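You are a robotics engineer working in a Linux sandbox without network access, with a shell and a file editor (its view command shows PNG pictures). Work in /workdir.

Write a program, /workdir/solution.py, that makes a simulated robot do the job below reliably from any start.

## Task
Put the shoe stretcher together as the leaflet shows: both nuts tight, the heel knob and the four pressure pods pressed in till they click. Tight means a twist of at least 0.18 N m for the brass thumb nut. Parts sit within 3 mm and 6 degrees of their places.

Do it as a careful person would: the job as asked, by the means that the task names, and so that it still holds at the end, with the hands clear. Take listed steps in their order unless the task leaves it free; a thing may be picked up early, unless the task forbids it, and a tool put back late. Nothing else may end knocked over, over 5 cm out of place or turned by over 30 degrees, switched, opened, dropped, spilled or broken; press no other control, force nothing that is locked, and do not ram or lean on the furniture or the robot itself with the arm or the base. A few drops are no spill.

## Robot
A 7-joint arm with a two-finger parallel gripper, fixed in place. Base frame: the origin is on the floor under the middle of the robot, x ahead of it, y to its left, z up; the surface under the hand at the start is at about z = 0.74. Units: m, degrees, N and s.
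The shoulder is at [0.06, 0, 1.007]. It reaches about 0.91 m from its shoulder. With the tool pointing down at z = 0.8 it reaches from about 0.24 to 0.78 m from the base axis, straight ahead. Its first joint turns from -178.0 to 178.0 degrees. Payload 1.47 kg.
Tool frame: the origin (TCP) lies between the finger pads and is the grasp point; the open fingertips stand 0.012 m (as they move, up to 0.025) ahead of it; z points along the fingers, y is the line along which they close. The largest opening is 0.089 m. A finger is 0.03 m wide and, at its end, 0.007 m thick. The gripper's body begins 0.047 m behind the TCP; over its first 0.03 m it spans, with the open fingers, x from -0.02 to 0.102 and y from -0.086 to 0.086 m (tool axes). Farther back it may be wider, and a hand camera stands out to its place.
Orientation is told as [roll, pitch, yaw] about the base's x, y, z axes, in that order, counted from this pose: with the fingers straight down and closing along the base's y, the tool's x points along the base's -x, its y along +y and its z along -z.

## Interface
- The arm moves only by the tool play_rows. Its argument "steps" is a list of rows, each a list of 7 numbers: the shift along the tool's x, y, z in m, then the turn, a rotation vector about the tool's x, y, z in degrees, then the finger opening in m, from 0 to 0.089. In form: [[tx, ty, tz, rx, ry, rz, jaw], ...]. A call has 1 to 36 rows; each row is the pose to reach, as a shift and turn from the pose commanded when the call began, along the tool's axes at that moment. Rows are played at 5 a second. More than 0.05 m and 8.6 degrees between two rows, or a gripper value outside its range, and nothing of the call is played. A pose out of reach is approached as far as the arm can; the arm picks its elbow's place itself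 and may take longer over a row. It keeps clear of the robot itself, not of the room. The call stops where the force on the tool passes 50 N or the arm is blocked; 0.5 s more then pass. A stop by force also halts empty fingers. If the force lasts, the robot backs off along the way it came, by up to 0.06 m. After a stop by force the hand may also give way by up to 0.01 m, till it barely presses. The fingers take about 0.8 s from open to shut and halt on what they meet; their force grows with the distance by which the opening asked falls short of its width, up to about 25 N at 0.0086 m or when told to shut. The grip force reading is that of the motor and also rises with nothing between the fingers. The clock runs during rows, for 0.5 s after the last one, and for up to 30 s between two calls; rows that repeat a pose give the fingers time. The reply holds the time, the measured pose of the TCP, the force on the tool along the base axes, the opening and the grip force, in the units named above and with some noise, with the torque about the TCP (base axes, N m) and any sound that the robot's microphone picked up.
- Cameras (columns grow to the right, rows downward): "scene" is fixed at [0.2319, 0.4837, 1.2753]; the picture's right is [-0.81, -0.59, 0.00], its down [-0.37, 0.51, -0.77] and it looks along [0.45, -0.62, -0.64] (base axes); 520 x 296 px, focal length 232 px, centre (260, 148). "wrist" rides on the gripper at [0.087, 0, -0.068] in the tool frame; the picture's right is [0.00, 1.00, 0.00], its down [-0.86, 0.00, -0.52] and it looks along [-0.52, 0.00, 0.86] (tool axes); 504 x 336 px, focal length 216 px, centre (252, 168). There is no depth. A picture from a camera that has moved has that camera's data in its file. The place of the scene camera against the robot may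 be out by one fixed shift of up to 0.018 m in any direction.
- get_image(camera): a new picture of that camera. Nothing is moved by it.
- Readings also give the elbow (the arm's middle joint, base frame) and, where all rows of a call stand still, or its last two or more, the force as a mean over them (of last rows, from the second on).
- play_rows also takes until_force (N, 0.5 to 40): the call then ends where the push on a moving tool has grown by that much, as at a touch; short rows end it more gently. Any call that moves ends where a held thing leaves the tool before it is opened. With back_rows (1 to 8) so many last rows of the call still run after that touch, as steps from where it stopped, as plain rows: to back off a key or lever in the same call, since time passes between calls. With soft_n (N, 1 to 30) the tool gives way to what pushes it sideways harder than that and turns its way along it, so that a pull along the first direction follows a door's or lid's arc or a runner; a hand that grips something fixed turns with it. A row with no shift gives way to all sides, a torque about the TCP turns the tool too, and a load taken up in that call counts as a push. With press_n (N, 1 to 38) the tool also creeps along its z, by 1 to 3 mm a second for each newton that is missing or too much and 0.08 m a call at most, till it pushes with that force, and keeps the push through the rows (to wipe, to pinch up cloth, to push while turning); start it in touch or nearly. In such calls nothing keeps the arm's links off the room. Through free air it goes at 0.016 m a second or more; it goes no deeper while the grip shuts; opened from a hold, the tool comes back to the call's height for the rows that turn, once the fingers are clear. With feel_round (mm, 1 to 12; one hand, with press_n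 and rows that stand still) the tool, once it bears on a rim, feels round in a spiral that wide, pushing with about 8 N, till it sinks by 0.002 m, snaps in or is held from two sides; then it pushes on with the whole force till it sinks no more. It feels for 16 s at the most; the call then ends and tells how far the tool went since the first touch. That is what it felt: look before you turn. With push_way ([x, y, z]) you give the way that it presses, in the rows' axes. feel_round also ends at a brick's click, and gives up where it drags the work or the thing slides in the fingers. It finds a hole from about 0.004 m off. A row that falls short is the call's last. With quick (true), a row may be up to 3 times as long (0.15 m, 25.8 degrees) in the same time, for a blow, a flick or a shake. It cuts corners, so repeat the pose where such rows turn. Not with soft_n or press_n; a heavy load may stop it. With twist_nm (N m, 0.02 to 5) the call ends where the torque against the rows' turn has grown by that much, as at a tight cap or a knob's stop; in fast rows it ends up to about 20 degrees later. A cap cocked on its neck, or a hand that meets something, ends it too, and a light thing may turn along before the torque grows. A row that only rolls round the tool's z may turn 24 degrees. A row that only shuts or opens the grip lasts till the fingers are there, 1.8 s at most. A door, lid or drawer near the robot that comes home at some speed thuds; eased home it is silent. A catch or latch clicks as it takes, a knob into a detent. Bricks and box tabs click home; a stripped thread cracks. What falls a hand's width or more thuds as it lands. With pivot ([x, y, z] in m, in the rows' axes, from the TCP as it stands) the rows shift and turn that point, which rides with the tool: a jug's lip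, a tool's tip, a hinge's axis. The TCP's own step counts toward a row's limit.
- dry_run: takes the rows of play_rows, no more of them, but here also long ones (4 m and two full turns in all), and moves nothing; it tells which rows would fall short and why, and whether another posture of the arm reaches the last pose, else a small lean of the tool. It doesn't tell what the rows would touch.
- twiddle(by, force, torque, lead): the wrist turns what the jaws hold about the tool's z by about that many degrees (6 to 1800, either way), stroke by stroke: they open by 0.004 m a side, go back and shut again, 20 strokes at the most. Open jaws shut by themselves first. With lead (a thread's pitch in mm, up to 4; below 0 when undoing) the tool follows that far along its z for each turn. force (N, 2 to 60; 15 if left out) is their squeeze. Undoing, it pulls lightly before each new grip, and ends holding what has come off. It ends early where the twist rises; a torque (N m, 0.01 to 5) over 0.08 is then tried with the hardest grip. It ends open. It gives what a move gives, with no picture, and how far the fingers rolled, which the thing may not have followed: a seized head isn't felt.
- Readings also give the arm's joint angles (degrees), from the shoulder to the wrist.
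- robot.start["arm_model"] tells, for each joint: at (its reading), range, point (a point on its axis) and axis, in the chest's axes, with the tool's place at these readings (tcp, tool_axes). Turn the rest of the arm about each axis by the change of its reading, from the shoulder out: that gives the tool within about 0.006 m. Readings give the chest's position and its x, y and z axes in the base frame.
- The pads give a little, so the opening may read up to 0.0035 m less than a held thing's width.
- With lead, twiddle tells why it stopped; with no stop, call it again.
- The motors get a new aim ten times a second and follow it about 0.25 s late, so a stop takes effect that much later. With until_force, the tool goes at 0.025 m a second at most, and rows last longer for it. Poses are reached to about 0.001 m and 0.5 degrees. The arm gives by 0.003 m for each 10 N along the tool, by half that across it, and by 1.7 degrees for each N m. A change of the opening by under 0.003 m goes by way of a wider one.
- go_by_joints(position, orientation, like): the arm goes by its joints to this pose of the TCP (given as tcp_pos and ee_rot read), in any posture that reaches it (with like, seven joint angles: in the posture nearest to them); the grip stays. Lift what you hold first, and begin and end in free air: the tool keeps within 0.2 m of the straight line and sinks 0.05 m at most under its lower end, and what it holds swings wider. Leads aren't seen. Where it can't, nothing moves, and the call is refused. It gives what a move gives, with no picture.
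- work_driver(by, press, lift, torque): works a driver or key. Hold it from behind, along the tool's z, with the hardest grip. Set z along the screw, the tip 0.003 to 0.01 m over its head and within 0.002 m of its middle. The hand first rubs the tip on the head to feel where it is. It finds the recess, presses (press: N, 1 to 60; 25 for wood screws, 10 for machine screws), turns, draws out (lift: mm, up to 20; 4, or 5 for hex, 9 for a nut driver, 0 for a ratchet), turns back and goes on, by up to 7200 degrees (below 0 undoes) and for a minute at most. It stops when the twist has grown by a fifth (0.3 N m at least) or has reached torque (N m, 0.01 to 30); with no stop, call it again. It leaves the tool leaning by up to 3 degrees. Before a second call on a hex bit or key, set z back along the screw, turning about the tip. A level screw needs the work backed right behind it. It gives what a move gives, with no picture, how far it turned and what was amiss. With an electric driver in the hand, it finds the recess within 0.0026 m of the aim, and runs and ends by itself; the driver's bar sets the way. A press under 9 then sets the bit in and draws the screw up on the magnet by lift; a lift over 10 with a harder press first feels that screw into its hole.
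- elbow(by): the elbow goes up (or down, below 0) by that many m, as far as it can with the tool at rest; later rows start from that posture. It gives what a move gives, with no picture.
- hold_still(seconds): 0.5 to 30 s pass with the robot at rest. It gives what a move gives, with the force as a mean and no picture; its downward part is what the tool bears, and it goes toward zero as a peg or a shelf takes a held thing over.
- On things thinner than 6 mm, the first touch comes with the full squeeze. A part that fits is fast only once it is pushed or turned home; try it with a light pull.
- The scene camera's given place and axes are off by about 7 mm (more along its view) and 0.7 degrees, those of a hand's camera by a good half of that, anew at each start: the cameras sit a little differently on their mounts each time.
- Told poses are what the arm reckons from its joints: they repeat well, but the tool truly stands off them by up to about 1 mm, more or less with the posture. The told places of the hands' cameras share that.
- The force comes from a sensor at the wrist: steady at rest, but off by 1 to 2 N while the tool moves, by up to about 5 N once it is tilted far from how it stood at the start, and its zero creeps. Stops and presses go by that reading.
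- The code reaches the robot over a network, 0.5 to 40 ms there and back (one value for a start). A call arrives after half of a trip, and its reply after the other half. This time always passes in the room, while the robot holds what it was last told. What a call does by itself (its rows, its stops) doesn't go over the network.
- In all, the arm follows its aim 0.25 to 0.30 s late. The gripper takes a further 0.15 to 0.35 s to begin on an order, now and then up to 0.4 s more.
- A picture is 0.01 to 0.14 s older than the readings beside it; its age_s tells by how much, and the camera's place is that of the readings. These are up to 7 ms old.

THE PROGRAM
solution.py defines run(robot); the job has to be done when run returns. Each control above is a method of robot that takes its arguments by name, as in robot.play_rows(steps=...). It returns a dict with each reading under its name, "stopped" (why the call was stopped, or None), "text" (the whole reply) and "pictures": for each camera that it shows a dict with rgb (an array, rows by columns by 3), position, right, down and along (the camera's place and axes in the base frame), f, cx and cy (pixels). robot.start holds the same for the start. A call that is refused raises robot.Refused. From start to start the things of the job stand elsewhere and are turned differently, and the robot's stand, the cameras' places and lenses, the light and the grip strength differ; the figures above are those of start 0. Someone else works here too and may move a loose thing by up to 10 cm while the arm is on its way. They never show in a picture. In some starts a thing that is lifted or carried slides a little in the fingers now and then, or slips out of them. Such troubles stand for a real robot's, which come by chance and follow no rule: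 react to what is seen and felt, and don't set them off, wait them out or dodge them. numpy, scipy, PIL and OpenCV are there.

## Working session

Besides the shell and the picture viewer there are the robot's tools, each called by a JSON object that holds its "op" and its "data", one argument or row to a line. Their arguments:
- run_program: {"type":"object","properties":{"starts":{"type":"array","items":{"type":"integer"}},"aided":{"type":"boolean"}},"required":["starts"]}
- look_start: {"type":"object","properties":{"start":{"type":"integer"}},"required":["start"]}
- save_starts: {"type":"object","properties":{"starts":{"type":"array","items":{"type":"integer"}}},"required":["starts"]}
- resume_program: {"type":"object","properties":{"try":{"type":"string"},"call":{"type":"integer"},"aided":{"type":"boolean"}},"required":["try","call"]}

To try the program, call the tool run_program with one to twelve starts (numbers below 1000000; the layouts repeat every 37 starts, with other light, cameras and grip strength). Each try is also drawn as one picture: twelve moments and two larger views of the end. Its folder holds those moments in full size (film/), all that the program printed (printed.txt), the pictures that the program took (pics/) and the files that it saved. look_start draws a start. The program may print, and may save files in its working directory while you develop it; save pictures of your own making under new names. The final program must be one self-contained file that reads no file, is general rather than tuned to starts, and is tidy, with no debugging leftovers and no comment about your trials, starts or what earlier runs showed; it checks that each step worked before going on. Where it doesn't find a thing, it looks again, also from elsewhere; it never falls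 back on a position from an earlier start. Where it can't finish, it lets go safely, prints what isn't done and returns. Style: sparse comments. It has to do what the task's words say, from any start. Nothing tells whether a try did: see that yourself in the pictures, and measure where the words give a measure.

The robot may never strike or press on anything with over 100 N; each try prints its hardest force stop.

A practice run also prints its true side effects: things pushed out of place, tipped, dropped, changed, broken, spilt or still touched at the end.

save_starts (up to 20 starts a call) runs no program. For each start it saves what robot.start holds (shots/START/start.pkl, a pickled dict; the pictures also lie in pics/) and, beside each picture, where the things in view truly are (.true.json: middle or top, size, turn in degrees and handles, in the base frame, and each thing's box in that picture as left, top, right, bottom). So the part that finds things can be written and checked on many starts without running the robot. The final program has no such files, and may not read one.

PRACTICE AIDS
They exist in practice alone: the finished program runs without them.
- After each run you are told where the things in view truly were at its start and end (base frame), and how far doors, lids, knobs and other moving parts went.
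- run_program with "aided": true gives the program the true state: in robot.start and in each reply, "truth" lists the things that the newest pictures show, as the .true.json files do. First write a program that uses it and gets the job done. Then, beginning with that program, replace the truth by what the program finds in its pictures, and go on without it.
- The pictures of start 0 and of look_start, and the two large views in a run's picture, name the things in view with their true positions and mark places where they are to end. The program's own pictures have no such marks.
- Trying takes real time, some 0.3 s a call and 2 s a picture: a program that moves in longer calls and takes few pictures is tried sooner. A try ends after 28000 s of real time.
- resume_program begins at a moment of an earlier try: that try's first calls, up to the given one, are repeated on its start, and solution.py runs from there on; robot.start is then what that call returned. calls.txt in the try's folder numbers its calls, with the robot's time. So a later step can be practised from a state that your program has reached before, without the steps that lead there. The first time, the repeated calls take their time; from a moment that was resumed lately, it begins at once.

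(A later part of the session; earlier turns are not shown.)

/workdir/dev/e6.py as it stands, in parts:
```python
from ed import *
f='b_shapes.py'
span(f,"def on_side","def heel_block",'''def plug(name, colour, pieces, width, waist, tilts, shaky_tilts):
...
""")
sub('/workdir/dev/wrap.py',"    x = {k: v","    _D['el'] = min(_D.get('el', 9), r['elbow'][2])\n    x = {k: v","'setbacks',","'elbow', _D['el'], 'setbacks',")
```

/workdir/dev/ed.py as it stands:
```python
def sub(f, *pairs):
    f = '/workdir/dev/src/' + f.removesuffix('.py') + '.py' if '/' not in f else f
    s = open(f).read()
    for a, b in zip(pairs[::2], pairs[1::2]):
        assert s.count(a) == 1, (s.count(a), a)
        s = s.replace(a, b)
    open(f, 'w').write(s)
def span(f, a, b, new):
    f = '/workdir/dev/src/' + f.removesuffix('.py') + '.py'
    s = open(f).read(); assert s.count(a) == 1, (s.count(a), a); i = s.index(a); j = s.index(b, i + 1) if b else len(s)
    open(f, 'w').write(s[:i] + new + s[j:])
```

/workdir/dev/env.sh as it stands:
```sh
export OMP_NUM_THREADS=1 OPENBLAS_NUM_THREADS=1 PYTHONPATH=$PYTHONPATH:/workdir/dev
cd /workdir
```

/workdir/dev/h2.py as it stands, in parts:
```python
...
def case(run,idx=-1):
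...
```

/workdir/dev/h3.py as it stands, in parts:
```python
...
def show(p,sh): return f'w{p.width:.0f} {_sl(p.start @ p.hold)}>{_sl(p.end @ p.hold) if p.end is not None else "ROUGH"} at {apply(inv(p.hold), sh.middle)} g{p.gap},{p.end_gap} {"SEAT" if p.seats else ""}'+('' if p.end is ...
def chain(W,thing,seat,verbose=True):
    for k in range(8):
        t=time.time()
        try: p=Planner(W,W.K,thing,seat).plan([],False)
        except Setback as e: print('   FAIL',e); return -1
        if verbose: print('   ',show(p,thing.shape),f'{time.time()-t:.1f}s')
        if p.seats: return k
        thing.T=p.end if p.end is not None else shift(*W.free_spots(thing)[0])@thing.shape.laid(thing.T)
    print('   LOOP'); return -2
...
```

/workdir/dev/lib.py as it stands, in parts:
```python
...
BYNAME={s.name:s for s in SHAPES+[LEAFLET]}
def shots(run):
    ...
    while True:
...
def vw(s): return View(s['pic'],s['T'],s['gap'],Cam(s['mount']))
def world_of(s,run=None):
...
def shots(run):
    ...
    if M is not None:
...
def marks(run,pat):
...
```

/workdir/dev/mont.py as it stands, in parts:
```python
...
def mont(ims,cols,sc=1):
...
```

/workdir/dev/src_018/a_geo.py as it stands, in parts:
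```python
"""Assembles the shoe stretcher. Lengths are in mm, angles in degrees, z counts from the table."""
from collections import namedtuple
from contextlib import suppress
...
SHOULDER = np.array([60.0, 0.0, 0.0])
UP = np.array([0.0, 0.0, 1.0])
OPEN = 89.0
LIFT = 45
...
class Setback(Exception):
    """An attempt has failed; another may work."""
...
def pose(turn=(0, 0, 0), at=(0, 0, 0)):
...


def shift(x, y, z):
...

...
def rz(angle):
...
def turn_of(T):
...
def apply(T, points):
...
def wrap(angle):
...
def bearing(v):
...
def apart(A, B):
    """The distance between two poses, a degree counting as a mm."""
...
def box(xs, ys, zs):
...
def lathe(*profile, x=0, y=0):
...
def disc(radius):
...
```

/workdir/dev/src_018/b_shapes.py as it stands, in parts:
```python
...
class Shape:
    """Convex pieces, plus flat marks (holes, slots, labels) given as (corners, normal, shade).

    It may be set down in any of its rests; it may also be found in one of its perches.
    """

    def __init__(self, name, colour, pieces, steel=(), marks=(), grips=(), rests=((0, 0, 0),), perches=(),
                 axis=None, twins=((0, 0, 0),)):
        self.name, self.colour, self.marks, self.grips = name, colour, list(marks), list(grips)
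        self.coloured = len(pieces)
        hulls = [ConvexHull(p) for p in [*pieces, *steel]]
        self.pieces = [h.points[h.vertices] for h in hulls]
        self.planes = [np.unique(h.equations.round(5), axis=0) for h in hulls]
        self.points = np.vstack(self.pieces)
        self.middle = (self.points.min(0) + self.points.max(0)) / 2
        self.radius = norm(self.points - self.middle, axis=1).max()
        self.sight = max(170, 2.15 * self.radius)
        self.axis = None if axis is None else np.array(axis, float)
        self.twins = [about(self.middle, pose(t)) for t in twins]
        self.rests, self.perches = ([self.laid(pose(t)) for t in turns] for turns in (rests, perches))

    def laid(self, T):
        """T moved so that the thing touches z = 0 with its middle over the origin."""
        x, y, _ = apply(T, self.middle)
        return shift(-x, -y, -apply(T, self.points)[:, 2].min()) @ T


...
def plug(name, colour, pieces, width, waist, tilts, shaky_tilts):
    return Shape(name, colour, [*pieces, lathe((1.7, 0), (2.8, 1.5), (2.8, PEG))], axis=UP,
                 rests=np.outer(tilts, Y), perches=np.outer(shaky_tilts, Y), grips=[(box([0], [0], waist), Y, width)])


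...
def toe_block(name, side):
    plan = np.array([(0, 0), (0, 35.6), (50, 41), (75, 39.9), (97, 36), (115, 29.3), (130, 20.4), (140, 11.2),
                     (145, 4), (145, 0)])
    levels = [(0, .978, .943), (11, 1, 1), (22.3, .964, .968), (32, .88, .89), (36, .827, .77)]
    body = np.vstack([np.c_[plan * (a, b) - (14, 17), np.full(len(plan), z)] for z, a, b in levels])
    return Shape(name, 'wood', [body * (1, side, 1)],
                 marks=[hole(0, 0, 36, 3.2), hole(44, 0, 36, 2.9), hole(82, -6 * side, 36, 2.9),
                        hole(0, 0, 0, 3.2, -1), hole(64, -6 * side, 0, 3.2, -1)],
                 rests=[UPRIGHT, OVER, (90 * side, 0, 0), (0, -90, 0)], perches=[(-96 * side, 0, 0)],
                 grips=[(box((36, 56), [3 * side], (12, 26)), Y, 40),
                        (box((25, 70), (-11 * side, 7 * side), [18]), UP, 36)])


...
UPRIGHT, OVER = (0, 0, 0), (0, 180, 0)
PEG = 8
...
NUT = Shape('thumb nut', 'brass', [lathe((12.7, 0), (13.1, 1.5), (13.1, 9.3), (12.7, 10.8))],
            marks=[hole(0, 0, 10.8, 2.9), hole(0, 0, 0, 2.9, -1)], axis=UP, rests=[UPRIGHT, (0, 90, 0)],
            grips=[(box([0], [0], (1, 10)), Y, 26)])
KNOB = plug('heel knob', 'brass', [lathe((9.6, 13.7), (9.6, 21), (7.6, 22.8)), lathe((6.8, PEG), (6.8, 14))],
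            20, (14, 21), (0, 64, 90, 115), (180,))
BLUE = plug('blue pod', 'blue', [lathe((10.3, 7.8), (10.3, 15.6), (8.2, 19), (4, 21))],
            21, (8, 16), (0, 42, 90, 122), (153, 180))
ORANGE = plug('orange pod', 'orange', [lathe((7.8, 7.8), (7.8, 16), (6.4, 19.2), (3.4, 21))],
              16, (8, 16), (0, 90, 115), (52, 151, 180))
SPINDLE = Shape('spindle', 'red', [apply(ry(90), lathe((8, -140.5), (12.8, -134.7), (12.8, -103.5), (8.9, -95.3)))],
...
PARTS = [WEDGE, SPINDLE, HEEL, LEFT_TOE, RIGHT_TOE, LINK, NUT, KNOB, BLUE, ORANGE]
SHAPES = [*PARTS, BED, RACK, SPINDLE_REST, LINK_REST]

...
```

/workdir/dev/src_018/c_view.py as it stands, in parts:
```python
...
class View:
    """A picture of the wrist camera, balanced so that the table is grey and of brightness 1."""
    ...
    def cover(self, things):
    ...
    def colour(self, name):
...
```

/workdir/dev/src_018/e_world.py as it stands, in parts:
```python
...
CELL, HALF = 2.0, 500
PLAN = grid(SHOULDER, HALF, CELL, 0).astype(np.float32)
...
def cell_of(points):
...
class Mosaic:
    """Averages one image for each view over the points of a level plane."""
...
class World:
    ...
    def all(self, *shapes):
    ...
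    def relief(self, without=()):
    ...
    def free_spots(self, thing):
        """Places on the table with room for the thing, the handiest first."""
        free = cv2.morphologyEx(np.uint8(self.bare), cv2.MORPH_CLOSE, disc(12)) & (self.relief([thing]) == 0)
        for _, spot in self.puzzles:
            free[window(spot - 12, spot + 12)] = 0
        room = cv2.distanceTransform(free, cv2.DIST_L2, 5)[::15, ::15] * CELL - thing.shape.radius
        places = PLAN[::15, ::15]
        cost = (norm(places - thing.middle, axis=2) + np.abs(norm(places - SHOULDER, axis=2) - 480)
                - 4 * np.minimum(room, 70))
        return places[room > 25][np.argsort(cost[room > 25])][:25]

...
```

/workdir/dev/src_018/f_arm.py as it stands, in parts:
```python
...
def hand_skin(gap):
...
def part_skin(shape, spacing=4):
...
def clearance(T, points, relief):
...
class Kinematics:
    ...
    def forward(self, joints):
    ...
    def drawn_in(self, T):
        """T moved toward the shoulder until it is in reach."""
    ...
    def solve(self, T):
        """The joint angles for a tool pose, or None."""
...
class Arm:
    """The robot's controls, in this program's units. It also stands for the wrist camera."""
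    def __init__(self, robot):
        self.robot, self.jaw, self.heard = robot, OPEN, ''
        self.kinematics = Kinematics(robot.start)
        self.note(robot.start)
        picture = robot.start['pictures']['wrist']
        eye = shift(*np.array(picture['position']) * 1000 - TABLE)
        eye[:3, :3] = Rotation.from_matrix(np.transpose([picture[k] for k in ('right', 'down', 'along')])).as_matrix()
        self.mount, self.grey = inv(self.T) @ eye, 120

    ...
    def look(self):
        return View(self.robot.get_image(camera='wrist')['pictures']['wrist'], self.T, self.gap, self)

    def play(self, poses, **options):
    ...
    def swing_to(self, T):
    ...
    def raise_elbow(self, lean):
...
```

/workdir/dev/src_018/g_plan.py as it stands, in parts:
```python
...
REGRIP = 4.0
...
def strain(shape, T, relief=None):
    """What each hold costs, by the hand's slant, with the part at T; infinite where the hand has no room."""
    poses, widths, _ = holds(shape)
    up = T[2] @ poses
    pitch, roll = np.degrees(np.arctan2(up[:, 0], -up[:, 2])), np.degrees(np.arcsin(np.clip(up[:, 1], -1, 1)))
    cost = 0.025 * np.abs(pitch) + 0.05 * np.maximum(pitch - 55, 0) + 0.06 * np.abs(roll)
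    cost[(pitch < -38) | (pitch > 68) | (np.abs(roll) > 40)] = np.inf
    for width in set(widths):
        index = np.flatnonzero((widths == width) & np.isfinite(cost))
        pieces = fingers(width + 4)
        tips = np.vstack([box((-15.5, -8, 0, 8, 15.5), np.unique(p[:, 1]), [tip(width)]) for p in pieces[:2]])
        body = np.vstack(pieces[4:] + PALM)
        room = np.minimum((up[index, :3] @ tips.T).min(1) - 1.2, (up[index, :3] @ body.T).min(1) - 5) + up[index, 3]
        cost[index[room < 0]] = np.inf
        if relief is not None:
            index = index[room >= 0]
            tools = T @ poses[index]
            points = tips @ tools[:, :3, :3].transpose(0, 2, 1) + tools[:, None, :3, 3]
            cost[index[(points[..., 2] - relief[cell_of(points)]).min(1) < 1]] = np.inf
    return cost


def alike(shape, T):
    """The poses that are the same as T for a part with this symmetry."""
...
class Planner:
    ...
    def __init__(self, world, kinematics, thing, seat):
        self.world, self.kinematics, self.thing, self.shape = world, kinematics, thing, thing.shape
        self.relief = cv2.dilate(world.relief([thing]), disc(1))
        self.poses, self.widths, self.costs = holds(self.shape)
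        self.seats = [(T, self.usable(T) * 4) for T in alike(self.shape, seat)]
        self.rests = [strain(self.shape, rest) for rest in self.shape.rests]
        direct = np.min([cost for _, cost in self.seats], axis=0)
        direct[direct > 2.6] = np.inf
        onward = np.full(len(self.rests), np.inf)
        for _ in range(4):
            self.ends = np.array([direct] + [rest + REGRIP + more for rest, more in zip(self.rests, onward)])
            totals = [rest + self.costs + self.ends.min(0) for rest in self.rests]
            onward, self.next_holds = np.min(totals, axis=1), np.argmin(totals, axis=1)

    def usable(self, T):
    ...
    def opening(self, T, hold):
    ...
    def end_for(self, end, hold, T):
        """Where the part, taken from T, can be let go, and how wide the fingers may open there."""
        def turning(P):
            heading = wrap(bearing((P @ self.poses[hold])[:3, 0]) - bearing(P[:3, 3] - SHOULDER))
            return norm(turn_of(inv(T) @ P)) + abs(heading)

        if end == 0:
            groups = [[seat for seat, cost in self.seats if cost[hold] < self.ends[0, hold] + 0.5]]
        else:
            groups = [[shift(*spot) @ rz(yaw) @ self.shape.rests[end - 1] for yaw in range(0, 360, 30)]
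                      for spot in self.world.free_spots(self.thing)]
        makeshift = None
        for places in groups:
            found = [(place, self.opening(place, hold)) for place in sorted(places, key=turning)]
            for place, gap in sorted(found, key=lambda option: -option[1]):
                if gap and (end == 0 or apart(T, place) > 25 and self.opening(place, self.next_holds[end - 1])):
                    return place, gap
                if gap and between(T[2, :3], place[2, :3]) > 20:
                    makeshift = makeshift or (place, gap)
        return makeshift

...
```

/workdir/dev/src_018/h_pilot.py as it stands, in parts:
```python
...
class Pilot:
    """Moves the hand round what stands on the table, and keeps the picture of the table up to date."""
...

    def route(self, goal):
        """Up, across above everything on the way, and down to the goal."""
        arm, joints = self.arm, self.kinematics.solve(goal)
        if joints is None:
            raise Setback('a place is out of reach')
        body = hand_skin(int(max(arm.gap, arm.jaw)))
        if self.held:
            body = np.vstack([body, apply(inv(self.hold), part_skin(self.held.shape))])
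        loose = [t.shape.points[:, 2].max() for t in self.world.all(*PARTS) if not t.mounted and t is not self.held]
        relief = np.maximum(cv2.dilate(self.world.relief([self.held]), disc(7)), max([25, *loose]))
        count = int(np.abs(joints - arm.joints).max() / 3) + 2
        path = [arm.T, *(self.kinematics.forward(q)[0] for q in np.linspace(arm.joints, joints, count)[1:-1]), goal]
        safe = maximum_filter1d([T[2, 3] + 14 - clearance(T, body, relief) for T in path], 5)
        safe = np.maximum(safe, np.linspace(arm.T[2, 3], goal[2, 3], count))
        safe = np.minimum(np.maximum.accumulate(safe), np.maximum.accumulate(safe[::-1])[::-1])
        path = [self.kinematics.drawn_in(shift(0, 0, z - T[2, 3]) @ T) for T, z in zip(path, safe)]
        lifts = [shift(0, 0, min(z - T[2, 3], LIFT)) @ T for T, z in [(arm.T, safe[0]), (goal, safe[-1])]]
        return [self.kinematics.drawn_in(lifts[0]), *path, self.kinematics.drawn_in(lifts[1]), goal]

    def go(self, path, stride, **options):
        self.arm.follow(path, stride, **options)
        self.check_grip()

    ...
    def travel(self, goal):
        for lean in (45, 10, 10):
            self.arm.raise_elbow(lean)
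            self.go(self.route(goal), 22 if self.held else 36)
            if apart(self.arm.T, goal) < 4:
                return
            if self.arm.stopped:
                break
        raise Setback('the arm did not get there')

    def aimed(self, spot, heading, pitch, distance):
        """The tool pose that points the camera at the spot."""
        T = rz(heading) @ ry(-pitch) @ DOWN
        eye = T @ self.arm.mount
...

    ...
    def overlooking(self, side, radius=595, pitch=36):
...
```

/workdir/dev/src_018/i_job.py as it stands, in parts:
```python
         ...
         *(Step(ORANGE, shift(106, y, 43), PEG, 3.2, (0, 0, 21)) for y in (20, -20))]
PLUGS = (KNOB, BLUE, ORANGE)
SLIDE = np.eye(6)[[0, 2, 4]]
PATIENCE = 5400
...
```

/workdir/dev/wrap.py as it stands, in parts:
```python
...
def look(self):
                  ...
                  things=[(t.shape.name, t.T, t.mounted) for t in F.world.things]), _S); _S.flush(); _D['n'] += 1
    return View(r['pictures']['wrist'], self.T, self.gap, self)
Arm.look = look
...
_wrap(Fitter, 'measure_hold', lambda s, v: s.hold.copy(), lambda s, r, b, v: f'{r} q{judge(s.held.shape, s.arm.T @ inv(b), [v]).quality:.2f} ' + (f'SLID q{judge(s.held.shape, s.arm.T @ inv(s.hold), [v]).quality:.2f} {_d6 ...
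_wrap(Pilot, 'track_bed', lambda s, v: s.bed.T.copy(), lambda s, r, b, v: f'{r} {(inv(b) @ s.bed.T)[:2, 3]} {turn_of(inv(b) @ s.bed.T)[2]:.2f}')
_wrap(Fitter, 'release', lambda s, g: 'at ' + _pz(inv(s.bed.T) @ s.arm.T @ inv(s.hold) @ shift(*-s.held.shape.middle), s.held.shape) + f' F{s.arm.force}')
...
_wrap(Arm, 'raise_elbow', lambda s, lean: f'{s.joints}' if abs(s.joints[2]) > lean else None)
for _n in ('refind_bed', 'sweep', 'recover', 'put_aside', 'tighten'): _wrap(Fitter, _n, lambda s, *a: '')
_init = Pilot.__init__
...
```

```bash
cd /workdir; cat /tmp/g9_before.txt; . dev/env.sh; cat > /tmp/e1.py <<'EOF'
from ed import *
# shapes
sub('b_shapes',
'''    It may be set down in any of its rests; it may also be found in one of its perches.
    """

    def __init__(self, name, colour, pieces, steel=(), marks=(), grips=(), rests=((0, 0, 0),), perches=(),
                 axis=None, twins=((0, 0, 0),)):''',
'''    It may be set down in any of its rests, or in a lean, given with the number of the rest that it
    topples into. It may also be found in one of its perches.
    """

    def __init__(self, name, colour, pieces, steel=(), marks=(), grips=(), rests=((0, 0, 0),), leans=(), perches=(),
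                 axis=None, twins=((0, 0, 0),)):''',
'''for turns in (rests, perches))
''', '''for turns in (rests, perches))
        self.landings = [*zip(self.rests, range(len(rests))), *((self.laid(pose(t)), rest) for t, rest in leans)]
''',
'''                 rests=[UPRIGHT, OVER, (90 * side, 0, 0), (0, -90, 0)], perches=[(-96 * side, 0, 0)],
''', '''                 rests=[UPRIGHT, OVER, X * 90 * side], perches=[X * -96 * side, Y * -90],
                 leans=[(X * 30, 0), (X * -30, 0), (X * 120 * side, 2)],
''',
'''    return Shape(name, colour, [*pieces, lathe((1.7, 0), (2.8, 1.5), (2.8, PEG))], axis=UP,
                 rests=np.outer(tilts, Y), perches=np.outer(shaky_tilts, Y), grips=[(box([0], [0], waist), Y, width)])''',
'''    return Shape(name, colour, [*pieces, *STEM.pieces], axis=UP, grips=[(box([0], [0], waist), Y, width)],
                 rests=np.outer(tilts, Y), perches=np.outer(shaky_tilts, Y))''',
'''PEG = 8
''', '''PEG = 8
STEM = Shape('peg', 'steel', [], steel=[lathe((1.7, 0), (2.8, 1.5), (2.8, PEG))])
''',
'(0, 64, 90, 115), (180,))', '(0, 64, 90, 103), (115, 180))',
'(0, 42, 90, 122), (153, 180))', '(0, 42, 90, 103), (122, 153, 180))',
'(0, 90, 115), (52, 151, 180))', '(0, 90, 103), (52, 115, 151, 180))',
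'''SHAPES = [*PARTS''', '''PLUGS, PAIRS = (KNOB, BLUE, ORANGE), (NUT, BLUE, ORANGE)
SHAPES = [*PARTS''')
sub('i_job', 'PLUGS = (KNOB, BLUE, ORANGE)\n', '')
# planner
sub('g_plan',
'''        self.seats = [(T, self.usable(T) * 4) for T in alike(self.shape, seat)]
        self.rests = [strain(self.shape, rest) for rest in self.shape.rests]
        direct = np.min([cost for _, cost in self.seats], axis=0)
        direct[direct > 2.6] = np.inf
        onward = np.full(len(self.rests), np.inf)
        for _ in range(4):
            self.ends = np.array([direct] + [rest + REGRIP + more for rest, more in zip(self.rests, onward)])
            totals = [rest + self.costs + self.ends.min(0) for rest in self.rests]
''', '''        self.seats = [(T, self.usable(T) * (4 if self.shape.radius < 60 else 10)) for T in alike(self.shape, seat)]
        direct = np.min([cost for _, cost in self.seats], axis=0)
        direct[direct > direct.min() + 2.6] = np.inf
        rests = [strain(self.shape, rest) for rest in self.shape.rests]
        landings = [(strain(self.shape, T) + REGRIP, rest) for T, rest in self.shape.landings]
        onward = np.full(len(rests), np.inf)
        for _ in range(4):
            self.ends = np.array([direct] + [cost + onward[rest] for cost, rest in landings])
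            totals = [rest + self.costs + self.ends.min(0) for rest in rests]
''',
'''        if end == 0:
            groups = [[seat for seat, cost in self.seats if cost[hold] < self.ends[0, hold] + 0.5]]
        else:
            groups = [[shift(*spot) @ rz(yaw) @ self.shape.rests[end - 1] for yaw in range(0, 360, 30)]
                      for spot in self.world.free_spots(self.thing)]
''', '''        def leads_on(P):
            return apart(T, P) > 25 and self.opening(P @ inv(landing) @ self.shape.rests[rest], self.next_holds[rest])

        landing, rest = self.shape.landings[end - 1]
        if end == 0:
            groups = [[seat for seat, cost in self.seats if cost[hold] < self.ends[0, hold] + 0.5]]
        else:
            groups = [[shift(*spot) @ rz(yaw) @ landing for yaw in range(0, 360, 30)]
                      for spot in self.world.free_spots(self.thing)]
''',
'''(end == 0 or apart(T, place) > 25 and self.opening(place, self.next_holds[end - 1]))''', '(end == 0 or leads_on(place))')
EOF
python /tmp/e1.py; cat > dev/h5.py <<'EOF'
__name__='x'
import sys; sys.argv=['x']
exec(open('/workdir/dev/h3.py').read())
for run,idx in (('018_start47',None),('018_start49',None)):
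    m=marks(run,'find ->')
    for name in ('left toe block','right toe block'):
        idx=[k for k,x in enumerate(m) if x[1]==name][0]
        for R in [*BYNAME[name].rests,*BYNAME[name].perches]:
            W,thing,seat=case(run,idx); thing.T=shift(*W.free_spots(thing)[0])@rz(40)@R
            print(run,name,turn_of(R).round(),thing.middle); chain(W,thing,seat)
EOF
sed -i 's/thing.T=p.end if p.end is not None else/thing.T=after(thing.shape,p.end) if p.end is not None else/; s/^def chain/def after(sh,E):\n    L,r=min(sh.landings,key=lambda l:norm(l[0][2,:3]-E[2,:3])); return E@inv(L)@sh.rests[r]\ndef chain/' dev/h3.py; python dev/h5.py
```

```text
018_start47 left toe block [0. 0. 0.] [410. 350.  18.]
    w40 (0, 0)>(0, 0) at [12.5  -0.5  21.89] g53,53 SEAT [ 521. -269.   45.] tilt 0 0.5s
018_start47 left toe block [  0. 180.   0.] [410. 350.  18.]
    w41 (0, 0)>ROUGH at [ 4.46 -0.82 17.82] g53,53  0.8s
    w41 (0, 0)>ROUGH at [ 4.46 -0.82 17.82] g53,53  0.9s
    w41 (0, 0)>ROUGH at [ 4.46 -0.82 17.82] g53,53  1.2s
    w41 (0, 0)>ROUGH at [ 4.46 -0.82 17.82] g53,53  1.0s
    w41 (0, 0)>ROUGH at [ 4.46 -0.82 17.82] g53,53  0.9s
    w41 (0, 0)>ROUGH at [ 4.46 -0.82 17.82] g53,53  1.0s
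    w41 (0, 0)>ROUGH at [ 4.46 -0.82 17.82] g53,53  1.1s
    w41 (0, 0)>ROUGH at [ 4.46 -0.82 17.82] g53,53  1.0s
   LOOP
018_start47 left toe block [90.  0.  0.] [410.  350.   20.5]
    w37 (0, 0)>ROUGH at [12.91  0.35 20.69] g49,49  1.2s
    w37 (0, 0)>ROUGH at [12.91  0.35 20.69] g49,49  1.0s
    w37 (0, 0)>ROUGH at [12.91  0.35 20.69] g49,49  0.9s
    w37 (0, 0)>ROUGH at [12.91  0.35 20.69] g49,49  1.0s
    w37 (0, 0)>ROUGH at [12.91  0.35 20.69] g49,49  0.9s
    w37 (0, 0)>ROUGH at [12.91  0.35 20.69] g49,49  0.9s
    w37 (0, 0)>ROUGH at [12.91  0.35 20.69] g49,49  0.9s
    w37 (0, 0)>ROUGH at [12.91  0.35 20.69] g49,49  1.2s
   LOOP
018_start47 left toe block [-96.  -0.  -0.] [410.   350.    19.66]
    w37 (0, 0)>ROUGH at [21.39  1.28 35.43] g50,50  1.5s
    w37 (0, 0)>ROUGH at [21.39  1.28 35.43] g50,50  1.3s
    w37 (0, 0)>ROUGH at [21.39  1.28 35.43] g50,50  1.3s
    w37 (0, 0)>ROUGH at [21.39  1.28 35.43] g50,50  1.2s
    w37 (0, 0)>ROUGH at [21.39  1.28 35.43] g50,50  1.2s
    w37 (0, 0)>ROUGH at [21.39  1.28 35.43] g50,50  1.2s
    w37 (0, 0)>ROUGH at [21.39  1.28 35.43] g50,50  1.1s
    w37 (0, 0)>ROUGH at [21.39  1.28 35.43] g50,50  0.7s
   LOOP
018_start47 left toe block [ -0. -90.  -0.] [410.  350.   72.5]
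    w36 (30, 0)>ROUGH at [31.42  0.83 16.88] g49,49  4.6s
    w36 (30, 0)>ROUGH at [31.42  0.83 16.88] g49,49  6.4s
    w36 (30, 0)>ROUGH at [31.42  0.83 16.88] g49,49  5.6s
    w36 (30, 0)>ROUGH at [31.42  0.83 16.88] g49,49  4.9s
    w36 (30, 0)>ROUGH at [31.42  0.83 16.88] g49,49  4.5s
    w36 (30, 0)>ROUGH at [31.42  0.83 16.88] g49,49  4.3s
    w36 (30, 0)>ROUGH at [31.42  0.83 16.88] g49,49  4.8s
    w36 (30, 0)>ROUGH at [31.42  0.83 16.88] g49,49  4.6s
   LOOP
018_start47 right toe block [0. 0. 0.] [410. 350.  18.]
    w40 (0, 0)>(0, 0) at [12.5   0.5  21.89] g53,44 SEAT [ 462. -264.   45.] tilt 0 0.2s
018_start47 right toe block [  0. 180.   0.] [410. 350.  18.]
    w41 (0, 0)>ROUGH at [ 4.46  0.82 17.82] g53,53  1.1s
    w41 (0, 0)>ROUGH at [ 4.46  0.82 17.82] g53,53  0.8s
    w41 (0, 0)>ROUGH at [ 4.46  0.82 17.82] g53,53  0.8s
    w41 (0, 0)>ROUGH at [ 4.46  0.82 17.82] g53,53  0.8s
    w41 (0, 0)>ROUGH at [ 4.46  0.82 17.82] g53,53  0.8s
    w41 (0, 0)>ROUGH at [ 4.46  0.82 17.82] g53,53  0.7s
    w41 (0, 0)>ROUGH at [ 4.46  0.82 17.82] g53,53  0.8s
    w41 (0, 0)>ROUGH at [ 4.46  0.82 17.82] g53,53  0.7s
   LOOP
018_start47 right toe block [-90.  -0.  -0.] [410.  350.   20.5]
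    w37 (0, 0)>ROUGH at [12.91 -0.35 20.69] g49,49  0.7s
    w37 (0, 0)>ROUGH at [12.91 -0.35 20.69] g49,49  0.8s
    w37 (0, 0)>ROUGH at [12.91 -0.35 20.69] g49,49  0.9s
    w37 (0, 0)>ROUGH at [12.91 -0.35 20.69] g49,49  0.8s
    w37 (0, 0)>ROUGH at [12.91 -0.35 20.69] g49,49  0.9s
    w37 (0, 0)>ROUGH at [12.91 -0.35 20.69] g49,49  0.9s
    w37 (0, 0)>ROUGH at [12.91 -0.35 20.69] g49,49  0.9s
    w37 (0, 0)>ROUGH at [12.91 -0.35 20.69] g49,49  1.0s
   LOOP
018_start47 right toe block [96.  0.  0.] [410.   350.    19.66]
    w37 (0, 0)>ROUGH at [21.39 -1.28 35.43] g50,50  1.0s
    w37 (0, 0)>ROUGH at [21.39 -1.28 35.43] g50,50  1.0s
    w37 (0, 0)>ROUGH at [21.39 -1.28 35.43] g50,50  1.0s
    w37 (0, 0)>ROUGH at [21.39 -1.28 35.43] g50,50  1.1s
    w37 (0, 0)>ROUGH at [21.39 -1.28 35.43] g50,50  1.1s
    w37 (0, 0)>ROUGH at [21.39 -1.28 35.43] g50,50  1.1s
    w37 (0, 0)>ROUGH at [21.39 -1.28 35.43] g50,50  1.1s
    w37 (0, 0)>ROUGH at [21.39 -1.28 35.43] g50,50  1.1s
   LOOP
018_start47 right toe block [ -0. -90.  -0.] [410.  350.   72.5]
    w36 (30, 0)>ROUGH at [31.42 -0.83 16.88] g49,49  5.8s
    w36 (30, 0)>ROUGH at [31.42 -0.83 16.88] g49,49  4.7s
    w36 (30, 0)>ROUGH at [31.42 -0.83 16.88] g49,49  4.5s
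    w36 (30, 0)>ROUGH at [31.42 -0.83 16.88] g49,49  4.5s
    w36 (30, 0)>ROUGH at [31.42 -0.83 16.88] g49,49  4.4s
    w36 (30, 0)>ROUGH at [31.42 -0.83 16.88] g49,49  4.4s
    w36 (30, 0)>ROUGH at [31.42 -0.83 16.88] g49,49  5.0s
    w36 (30, 0)>ROUGH at [31.42 -0.83 16.88] g49,49  5.9s
   LOOP
018_start49 left toe block [0. 0. 0.] [ 20. 650.  18.]
    w40 (0, 0)>(0, 0) at [12.5  -0.5  21.89] g53,53 SEAT [497. 306.  45.] tilt 0 0.2s
018_start49 left toe block [  0. 180.   0.] [ 20. 650.  18.]
    w41 (0, 0)>ROUGH at [ 4.46 -0.82 17.82] g53,53  0.8s
    w41 (0, 0)>ROUGH at [ 4.46 -0.82 17.82] g53,53  0.9s
    w41 (0, 0)>ROUGH at [ 4.46 -0.82 17.82] g53,53  0.9s
    w41 (0, 0)>ROUGH at [ 4.46 -0.82 17.82] g53,53  0.8s
    w41 (0, 0)>ROUGH at [ 4.46 -0.82 17.82] g53,53  0.8s
    w41 (0, 0)>ROUGH at [ 4.46 -0.82 17.82] g53,53  1.3s
    w41 (0, 0)>ROUGH at [ 4.46 -0.82 17.82] g53,53  1.5s
    w41 (0, 0)>ROUGH at [ 4.46 -0.82 17.82] g53,53  0.8s
   LOOP
018_start49 left toe block [90.  0.  0.] [ 20.  650.   20.5]
    w37 (0, 0)>ROUGH at [-12.91  -0.35  20.69] g49,49  0.7s
    w37 (0, 0)>ROUGH at [-12.91  -0.35  20.69] g49,49  0.7s
    w37 (0, 0)>ROUGH at [-12.91  -0.35  20.69] g49,49  0.9s
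    w37 (0, 0)>ROUGH at [-12.91  -0.35  20.69] g49,49  1.0s
    w37 (0, 0)>ROUGH at [-12.91  -0.35  20.69] g49,49  1.0s
    w37 (0, 0)>ROUGH at [-12.91  -0.35  20.69] g49,49  1.0s
    w37 (0, 0)>ROUGH at [-12.91  -0.35  20.69] g49,49  1.0s
    w37 (0, 0)>ROUGH at [-12.91  -0.35  20.69] g49,49  1.0s
   LOOP
018_start49 left toe block [-96.  -0.  -0.] [ 20.   650.    19.66]
    w37 (0, 0)>ROUGH at [-21.39  -1.28  35.43] g50,50  1.1s
    w37 (0, 0)>ROUGH at [-21.39  -1.28  35.43] g50,50  1.1s
    w37 (0, 0)>ROUGH at [-21.39  -1.28  35.43] g50,50  1.1s
    w37 (0, 0)>ROUGH at [-21.39  -1.28  35.43] g50,50  1.1s
    w37 (0, 0)>ROUGH at [-21.39  -1.28  35.43] g50,50  1.1s
    w37 (0, 0)>ROUGH at [-21.39  -1.28  35.43] g50,50  1.1s
    w37 (0, 0)>ROUGH at [-21.39  -1.28  35.43] g50,50  1.1s
    w37 (0, 0)>ROUGH at [-21.39  -1.28  35.43] g50,50  0.9s
   LOOP
018_start49 left toe block [ -0. -90.  -0.] [ 20.  650.   72.5]
    w40 (55, 0)>(-35, 0) at [ 8.81 -0.5  16.04] g53,53  [ 20. 650.  18.] tilt 0 0.2s
    w40 (0, 0)>(0, 0) at [-12.5    0.5   21.89] g53,53 SEAT [497. 306.  45.] tilt 0 0.2s
018_start49 right toe block [0. 0. 0.] [ 20. 650.  18.]
    w40 (0, 0)>(0, 0) at [12.5   0.5  21.89] g53,44 SEAT [452. 268.  45.] tilt 0 0.2s
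018_start49 right toe block [  0. 180.   0.] [ 20. 650.  18.]
    w41 (0, 0)>ROUGH at [-4.46 -0.82 17.82] g53,53  1.0s
    w41 (0, 0)>ROUGH at [-4.46 -0.82 17.82] g53,53  1.0s
    w41 (0, 0)>ROUGH at [-4.46 -0.82 17.82] g53,53  0.8s
    w41 (0, 0)>ROUGH at [-4.46 -0.82 17.82] g53,53  0.9s
    w41 (0, 0)>ROUGH at [-4.46 -0.82 17.82] g53,53  0.8s
    w41 (0, 0)>ROUGH at [-4.46 -0.82 17.82] g53,53  0.8s
    w41 (0, 0)>ROUGH at [-4.46 -0.82 17.82] g53,53  0.9s
    w41 (0, 0)>ROUGH at [-4.46 -0.82 17.82] g53,53  0.9s
   LOOP
018_start49 right toe block [-90.  -0.  -0.] [ 20.  650.   20.5]
    w37 (0, 0)>ROUGH at [12.91 -0.35 20.69] g49,49  0.7s
    w37 (0, 0)>ROUGH at [12.91 -0.35 20.69] g49,49  0.7s
    w37 (0, 0)>ROUGH at [12.91 -0.35 20.69] g49,49  0.7s
    w37 (0, 0)>ROUGH at [12.91 -0.35 20.69] g49,49  0.8s
    w37 (0, 0)>ROUGH at [12.91 -0.35 20.69] g49,49  0.7s
    w37 (0, 0)>ROUGH at [12.91 -0.35 20.69] g49,49  0.7s
    w37 (0, 0)>ROUGH at [12.91 -0.35 20.69] g49,49  0.7s
    w37 (0, 0)>ROUGH at [12.91 -0.35 20.69] g49,49  0.9s
   LOOP
018_start49 right toe block [96.  0.  0.] [ 20.   650.    19.66]
    w37 (0, 0)>ROUGH at [21.39 -1.28 35.43] g50,50  0.8s
    w37 (0, 0)>ROUGH at [21.39 -1.28 35.43] g50,50  0.7s
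    w37 (0, 0)>ROUGH at [21.39 -1.28 35.43] g50,50  0.7s
    w37 (0, 0)>ROUGH at [21.39 -1.28 35.43] g50,50  0.9s
    w37 (0, 0)>ROUGH at [21.39 -1.28 35.43] g50,50  0.7s
    w37 (0, 0)>ROUGH at [21.39 -1.28 35.43] g50,50  0.7s
    w37 (0, 0)>ROUGH at [21.39 -1.28 35.43] g50,50  0.7s
    w37 (0, 0)>ROUGH at [21.39 -1.28 35.43] g50,50  0.8s
   LOOP
018_start49 right toe block [ -0. -90.  -0.] [ 20.  650.   72.5]
    w40 (55, 0)>(-35, 0) at [ 8.81  0.5  16.04] g53,53  [ 20. 650.  18.] tilt 0 0.2s
    w40 (0, 0)>(0, 0) at [-12.5   -0.5   21.89] g53,44 SEAT [452. 268.  45.] tilt 0 0.2s
```

```bash
cd /workdir; . dev/env.sh; cat > /tmp/e2.py <<'EOF'
from ed import *
sub('b_shapes','leans=[(X * 30, 0), (X * -30, 0), (X * 120 * side, 2)]','leans=[(X * 35, 0), (X * -35, 0), (X * -40 * side, 0), (X * 125 * side, 2)]')
sub('b_shapes','leans=[(X * 35, 0), (X * -35, 0), (X * -40 * side, 0), (X * 125 * side, 2)]','leans=[(X * 35 * side, 0), (X * -39 * side, 0), (X * 125 * side, 2)]')
sub('g_plan','(np.abs(roll) > 40)','(np.abs(roll) > 57)')
EOF
python /tmp/e2.py; sed -i 's/for k in range(8):/for k in range(4):/' dev/h3.py; python dev/h5.py | cut -c1-100 | sed 's/ at \[[^]]*\]//' | head -56; cat /tmp/g9_before.txt
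```

```text
018_start47 left toe block [0. 0. 0.] [410. 350.  18.]
    w40 (0, 0)>(0, 0) g53,53 SEAT [ 521. -269.   45.] tilt 0 0.5s
018_start47 left toe block [  0. 180.   0.] [410. 350.  18.]
    w40 (0, 0)>(0, -55) g53,48  [410. 350.  27.] tilt 125 0.4s
    w36 (0, 0)>(0, -55) g49,44  [410. 350.  27.] tilt 35 0.2s
    w40 (0, 0)>(0, 0) g53,53 SEAT [ 521. -269.   45.] tilt 0 0.1s
018_start47 left toe block [90.  0.  0.] [410.  350.   20.5]
    w36 (0, 0)>(0, 55) g49,44  [410. 350.  27.] tilt 35 0.2s
    w40 (0, 0)>(0, 0) g53,53 SEAT [ 521. -269.   45.] tilt 0 0.2s
018_start47 left toe block [-96.  -0.  -0.] [410.   350.    19.66]
    w36 (0, 6)>(0, -51) g49,49  [410. 350.  25.] tilt 39 0.2s
    w40 (0, 0)>(0, 0) g53,53 SEAT [ 521. -269.   45.] tilt 0 0.1s
018_start47 left toe block [ -0. -90.  -0.] [410.  350.   72.5]
    w36 (65, 0)>(-25, -51) g49,49  [410. 350.  25.] tilt 39 3.7s
    w40 (0, 0)>(0, 0) g53,53 SEAT [ 521. -269.   45.] tilt 0 0.2s
018_start47 right toe block [0. 0. 0.] [410. 350.  18.]
    w40 (0, 0)>(0, 0) g53,44 SEAT [ 462. -264.   45.] tilt 0 0.3s
018_start47 right toe block [  0. 180.   0.] [410. 350.  18.]
    w40 (0, 0)>(0, 55) g53,48  [410. 350.  27.] tilt 125 0.4s
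    w36 (0, 0)>(0, 55) g49,44  [410. 350.  27.] tilt 35 0.4s
    w40 (0, 0)>(0, 0) g53,44 SEAT [ 462. -264.   45.] tilt 0 0.2s
018_start47 right toe block [-90.  -0.  -0.] [410.  350.   20.5]
    w36 (0, 0)>(0, -55) g49,44  [410. 350.  27.] tilt 35 0.4s
    w40 (0, 0)>(0, 0) g53,44 SEAT [ 462. -264.   45.] tilt 0 0.2s
018_start47 right toe block [96.  0.  0.] [410.   350.    19.66]
    w36 (0, -6)>(0, 51) g49,49  [410. 350.  25.] tilt 39 0.3s
    w40 (0, 0)>(0, 0) g53,44 SEAT [ 462. -264.   45.] tilt 0 0.1s
018_start47 right toe block [ -0. -90.  -0.] [410.  350.   72.5]
    w36 (65, 0)>(-25, 51) g49,49  [410. 350.  25.] tilt 39 4.0s
    w40 (0, 0)>(0, 0) g53,44 SEAT [ 462. -264.   45.] tilt 0 0.1s
018_start49 left toe block [0. 0. 0.] [ 20. 650.  18.]
    w40 (0, 0)>(0, 0) g53,53 SEAT [497. 306.  45.] tilt 0 0.2s
018_start49 left toe block [  0. 180.   0.] [ 20. 650.  18.]
    w40 (0, 0)>(0, -55) g53,48  [ 20. 650.  27.] tilt 125 0.3s
    w36 (0, 0)>(0, -55) g49,44  [ 20. 650.  27.] tilt 35 0.3s
    w40 (0, 0)>(0, 0) g53,53 SEAT [497. 306.  45.] tilt 0 0.2s
018_start49 left toe block [90.  0.  0.] [ 20.  650.   20.5]
    w36 (0, 0)>(0, 55) g49,44  [ 20. 650.  27.] tilt 35 0.3s
    w40 (0, 0)>(0, 0) g53,53 SEAT [497. 306.  45.] tilt 0 0.2s
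018_start49 left toe block [-96.  -0.  -0.] [ 20.   650.    19.66]
    w36 (0, 6)>(0, -51) g49,49  [ 20. 650.  25.] tilt 39 0.3s
    w40 (0, 0)>(0, 0) g53,53 SEAT [497. 306.  45.] tilt 0 0.2s
018_start49 left toe block [ -0. -90.  -0.] [ 20.  650.   72.5]
    w40 (55, 0)>(-35, 0) g53,53  [ 20. 650.  18.] tilt 0 0.3s
    w40 (0, 0)>(0, 0) g53,53 SEAT [497. 306.  45.] tilt 0 0.2s
018_start49 right toe block [0. 0. 0.] [ 20. 650.  18.]
    w40 (0, 0)>(0, 0) g53,44 SEAT [452. 268.  45.] tilt 0 0.2s
018_start49 right toe block [  0. 180.   0.] [ 20. 650.  18.]
    w40 (0, 0)>(0, 55) g53,48  [ 20. 650.  27.] tilt 125 0.3s
    w36 (0, 0)>(0, 55) g49,44  [ 20. 650.  27.] tilt 35 0.3s
    w40 (0, 0)>(0, 0) g53,44 SEAT [452. 268.  45.] tilt 0 0.2s
018_start49 right toe block [-90.  -0.  -0.] [ 20.  650.   20.5]
    w36 (0, 0)>(0, -55) g49,44  [ 20. 650.  27.] tilt 35 0.3s
    w40 (0, 0)>(0, 0) g53,44 SEAT [452. 268.  45.] tilt 0 0.2s
018_start49 right toe block [96.  0.  0.] [ 20.   650.    19.66]
    w36 (0, -6)>(0, 51) g49,49  [ 20. 650.  25.] tilt 39 0.3s
```

```bash
cd /workdir; . dev/env.sh; cat > /tmp/e3.py <<'EOF'
from ed import *
sub('a_geo','from collections import namedtuple','from collections import deque, namedtuple')
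sub('f_arm','''        self.robot, self.jaw, self.heard = robot, OPEN, \'\'
''','''        self.robot, self.jaw, self.heard, self.views = robot, OPEN, \'\', deque(maxlen=7)
''',
'''        return View(self.robot.get_image(camera='wrist')['pictures']['wrist'], self.T, self.gap, self)
''','''        self.views.append(View(self.robot.get_image(camera='wrist')['pictures']['wrist'], self.T, self.gap, self))
        return self.views[-1]
''')
span('h_pilot','    def route(self, goal):','    def go(self','''    def terrain(self):
        """The heights to keep above. A loose part may have been moved to wherever the last views do not reach."""
        loose = [t.shape.points[:, 2].max() for t in self.world.all(*PARTS) if not t.mounted and t is not self.held]
        floor, views = max([25, *loose]), self.arm.views
        if self.held:
            known = Mosaic(views, PLAN[::3, ::3])(np.maximum(v.colour('table'), v.cover(self.world.things)) for v in views)
            floor = np.where(cv2.resize(known, PLAN.shape[:2]) > 0.7, 3, floor)
        return cv2.dilate(np.float32(np.maximum(self.world.relief([self.held]), floor)), disc(7))

    def route(self, goal):
        """Up, across above everything on the way, and down to the goal."""
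        arm, joints = self.arm, self.kinematics.solve(goal)
        if joints is None:
            raise Setback('a place is out of reach')
        body, terrain = hand_skin(int(max(arm.gap, arm.jaw))), self.terrain()
        if self.held:
            body = np.vstack([body, apply(inv(self.hold), part_skin(self.held.shape))])
        count = int(np.abs(joints - arm.joints).max() / 1.5) + 2
        path = [arm.T, *(self.kinematics.forward(q)[0] for q in np.linspace(arm.joints, joints, count)[1:-1]), goal]
        safe = maximum_filter1d([T[2, 3] + 14 - clearance(T, body, terrain) for T in path], 3 if self.held else 9)
        safe[[0, -1]] = np.maximum(safe[[0, -1]], (arm.T[2, 3], goal[2, 3]))
        safe = np.minimum(np.maximum.accumulate(safe), np.maximum.accumulate(safe[::-1])[::-1])
        for k, T in enumerate(path):
            slope = 1.5 if self.held else 0.5
            safe = np.maximum(safe, safe[k] - slope * norm(np.array(path)[:, :2, 3] - T[:2, 3], axis=1))
        path = [self.kinematics.drawn_in(shift(0, 0, z - T[2, 3]) @ T) for T, z in zip(path, safe)]
        lifts = [shift(0, 0, min(z - T[2, 3], LIFT)) @ T for T, z in [(arm.T, safe[0]), (goal, safe[-1])]]
        return [self.kinematics.drawn_in(lifts[0]), *path, self.kinematics.drawn_in(lifts[1]), goal]

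''')
sub('h_pilot','''            self.arm.raise_elbow(lean)
            self.go(''','''            if abs(self.arm.joints[2]) > 80:
                self.untangle()
            self.arm.raise_elbow(lean)
            self.go(''',
'''    def aimed(self''','''    def untangle(self):
        """Brings an arm that has wound itself up back to its usual posture, well above the table."""
        high = self.overlooking(np.clip(bearing(self.arm.T[:3, 3] - SHOULDER), -118, 118), 315, 15)
        self.go(self.route(high), 22)
        if self.arm.T[2, 3] > 200:
            with suppress(self.arm.robot.Refused):
                self.arm.swing_to(high)

    def aimed(self''')
sub('e_world','''        room = cv2.distanceTransform(free, cv2.DIST_L2, 5)[::15, ::15] * CELL - thing.shape.radius
        places = PLAN[::15, ::15]
        cost = (norm(places - thing.middle, axis=2) + np.abs(norm(places - SHOULDER, axis=2) - 480)
                - 4 * np.minimum(room, 70))
''','''        room, inland = (cv2.distanceTransform(np.uint8(area), cv2.DIST_L2, 5)[::15, ::15] * CELL - thing.shape.radius
                        for area in (free, self.table))
        places = PLAN[::15, ::15]
        cost = (norm(places - thing.middle, axis=2) + np.abs(norm(places - SHOULDER, axis=2) - 480)
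                - 4 * np.minimum(room, 70) - 1.5 * np.minimum(inland, 200))
''')
sub('/workdir/dev/wrap.py','''    return View(r['pictures']['wrist'], self.T, self.gap, self)''','''    self.views.append(View(r['pictures']['wrist'], self.T, self.gap, self)); return self.views[-1]''',
"lambda s, v: s.bed.T.copy(), lambda s, r, b, v: f'{r} {(inv(b)","lambda s, *a: s.bed.T.copy(), lambda s, r, b, *a: f'{r} {(inv(b)",
"'put_aside', 'tighten')","'put_aside', 'tighten', 'untangle')")
EOF
python /tmp/e3.py; cat > dev/h6.py <<'EOF'
# routes of held parts
exec(open('/workdir/dev/lib.py').read())
ims=[]
for run in sys.argv[1:]:
    S=shots(run)
    for n,st,l in marks(run,'pick ->')[:6]:
        s=S[n]; 
        if not s['held']: continue
        P=Pilot.__new__(Pilot); P.world=W=world_of(s,run); P.kinematics=W.K; P.arm=A=Arm.__new__(Arm)
        A.views=[vw(x) for x in S[n-7:n]]; A.T=shift(0,0,15)@S[n-1]['T']; A.gap=s['gap']; A.jaw=0; A.joints=W.K.solve(A.T)
        P.hold=s['held'][1]; P.held=min(W.loose(BYNAME[st]),key=lambda t:norm(t.middle-A.T[:3,3]))
        t=time.time(); path=P.route(s['T']); t=time.time()-t
        bot=np.array([apply(T@inv(P.hold),P.held.shape.points)[:,2].min() for T in path]); xy=np.array([T[:3,3] for T in path]); d=np.r_[0,np.cumsum(norm(np.diff(xy,axis=0),axis=1))]
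        print(run,st,f'{t:.2f}s len {d[-1]:.0f}',np.interp(np.arange(0,d[-1],40),d,bot).round().astype(int))
        im=cv2.applyColorMap(np.uint8(np.clip(P.terrain()*3,0,255)),cv2.COLORMAP_VIRIDIS)
        for p in xy: r,c=cell_of(p); cv2.circle(im,(int(c),int(r)),1,(0,0,255),-1)
        r,c=cell_of(xy.mean(0)); ims.append(cv2.getRectSubPix(im,(330,330),(int(c),int(r))))
cv2.imwrite('/workdir/pics/m.png',mont(ims[:8],4))
EOF
python dev/h6.py 017_start37 015_start9; cat /tmp/g9_before.txt
```

```text
017_start37 wedge 0.36s len 269 [59 57 56 49 42 43 46]
017_start37 wedge 0.30s len 231 [59 57 59 84 83 61]
017_start37 spindle 0.39s len 122 [59 67 77 45]
017_start37 spindle 0.18s len 499 [58 58 58 57 57 57 57 56 56 56 61 77 62]
015_start9 wedge 0.20s len 334 [59 59 59 59 59 59 59 59 37]
015_start9 spindle 0.18s len 216 [59 59 59 59 75 58]
015_start9 heel block 0.33s len 424 [50 50 50 50 50 50 50 50 50 50 53]
015_start9 left toe block 0.34s len 300 [50 50 50 50 50 55 83 85]
015_start9 right toe block 0.19s len 274 [39 39 39 58 58 63 84]
015_start9 link 0.22s len 455 [45 45 45 45 61 65 70 80 80 80 91 91]
```

View /workdir/pics/m.png

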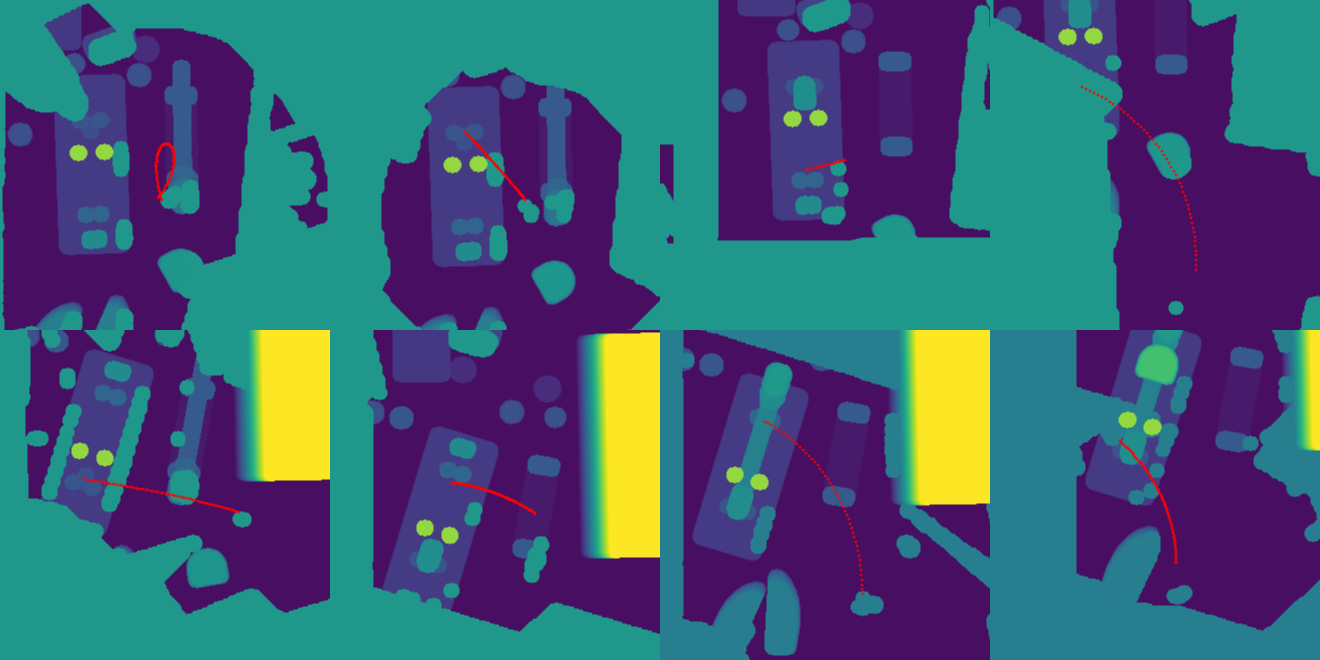

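```bash
cd /workdir; . dev/env.sh; cat > /tmp/e4.py <<'EOF'
from ed import *
sub('h_pilot','''            known = Mosaic(views, PLAN[::3, ::3])(np.maximum(v.colour('table'), v.cover(self.world.things)) for v in views)
            floor = np.where(cv2.resize(known, PLAN.shape[:2]) > 0.7, 3, floor)
''','''            explained = (np.maximum(view.hsv[..., 1] < 0.25, view.cover(self.world.things)) for view in views)
            floor = np.where(cv2.resize(Mosaic(views, PLAN[::3, ::3])(explained), PLAN.shape[:2]) > 0.6, 3, floor)
''')
EOF
python /tmp/e4.py; sed -i 's/\[:6\]:/[:13]:/' dev/h6.py; python dev/h6.py 015_start9 015_start7; cat /tmp/g9_before.txt
```

```text
015_start9 wedge 0.27s len 341 [17 17 38 47 47 37 37 37 37]
015_start9 spindle 0.60s len 227 [38 38 46 46 76 69]
015_start9 heel block 0.30s len 437 [17 17 17 17 38 38 38 38 38 40 51]
015_start9 left toe block 0.32s len 317 [17 18 29 29 29 40 68 85]
015_start9 right toe block 0.25s len 284 [17 17 29 54 58 62 75 85]
015_start9 link 0.29s len 455 [45 45 45 45 61 65 70 80 80 80 91 91]
015_start9 thumb nut 0.27s len 366 [26 29 57 60 69 74 74 74 80 86]
015_start9 thumb nut 0.25s len 398 [22 35 35 36 38 38 38 38 59 85]
015_start9 heel knob 0.27s len 183 [17 21 38 67 74]
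015_start9 blue pod 0.27s len 343 [33 33 33 33 33 53 80 85 80]
015_start9 blue pod 0.17s len 382 [17 17 23 23 23 23 47 78 83 80]
015_start9 orange pod 0.29s len 196 [25 23 22 22 30]
015_start9 orange pod 0.22s len 54 [17 22]
015_start7 wedge 0.20s len 579 [46 50 50 50 54 59 59 59 59 59 59 79 85 84 50]
015_start7 spindle 0.19s len 195 [38 38 46 76 76]
015_start7 heel block 0.20s len 180 [17 17 29 47 54]
015_start7 left toe block 0.19s len 429 [17 17 27 32 38 38 38 38 65 85 85]
015_start7 right toe block 0.19s len 452 [17 17 17 29 44 72 74 74 86 85 85 85]
015_start7 link 0.18s len 221 [39 56 65 65 81 86]
015_start7 thumb nut 0.17s len 332 [17 17 17 17 30 36 61 83 86]
015_start7 thumb nut 0.19s len 157 [17 17 17 17]
015_start7 thumb nut 0.19s len 363 [17 17 17 17 27 38 65 81 85 86]
015_start7 heel knob 0.19s len 434 [17 25 25 25 36 56 67 78 81 74 74]
015_start7 blue pod 0.18s len 212 [17 26 58 65 65 73]
015_start7 blue pod 0.18s len 213 [17 17 23 55 65 75]
```

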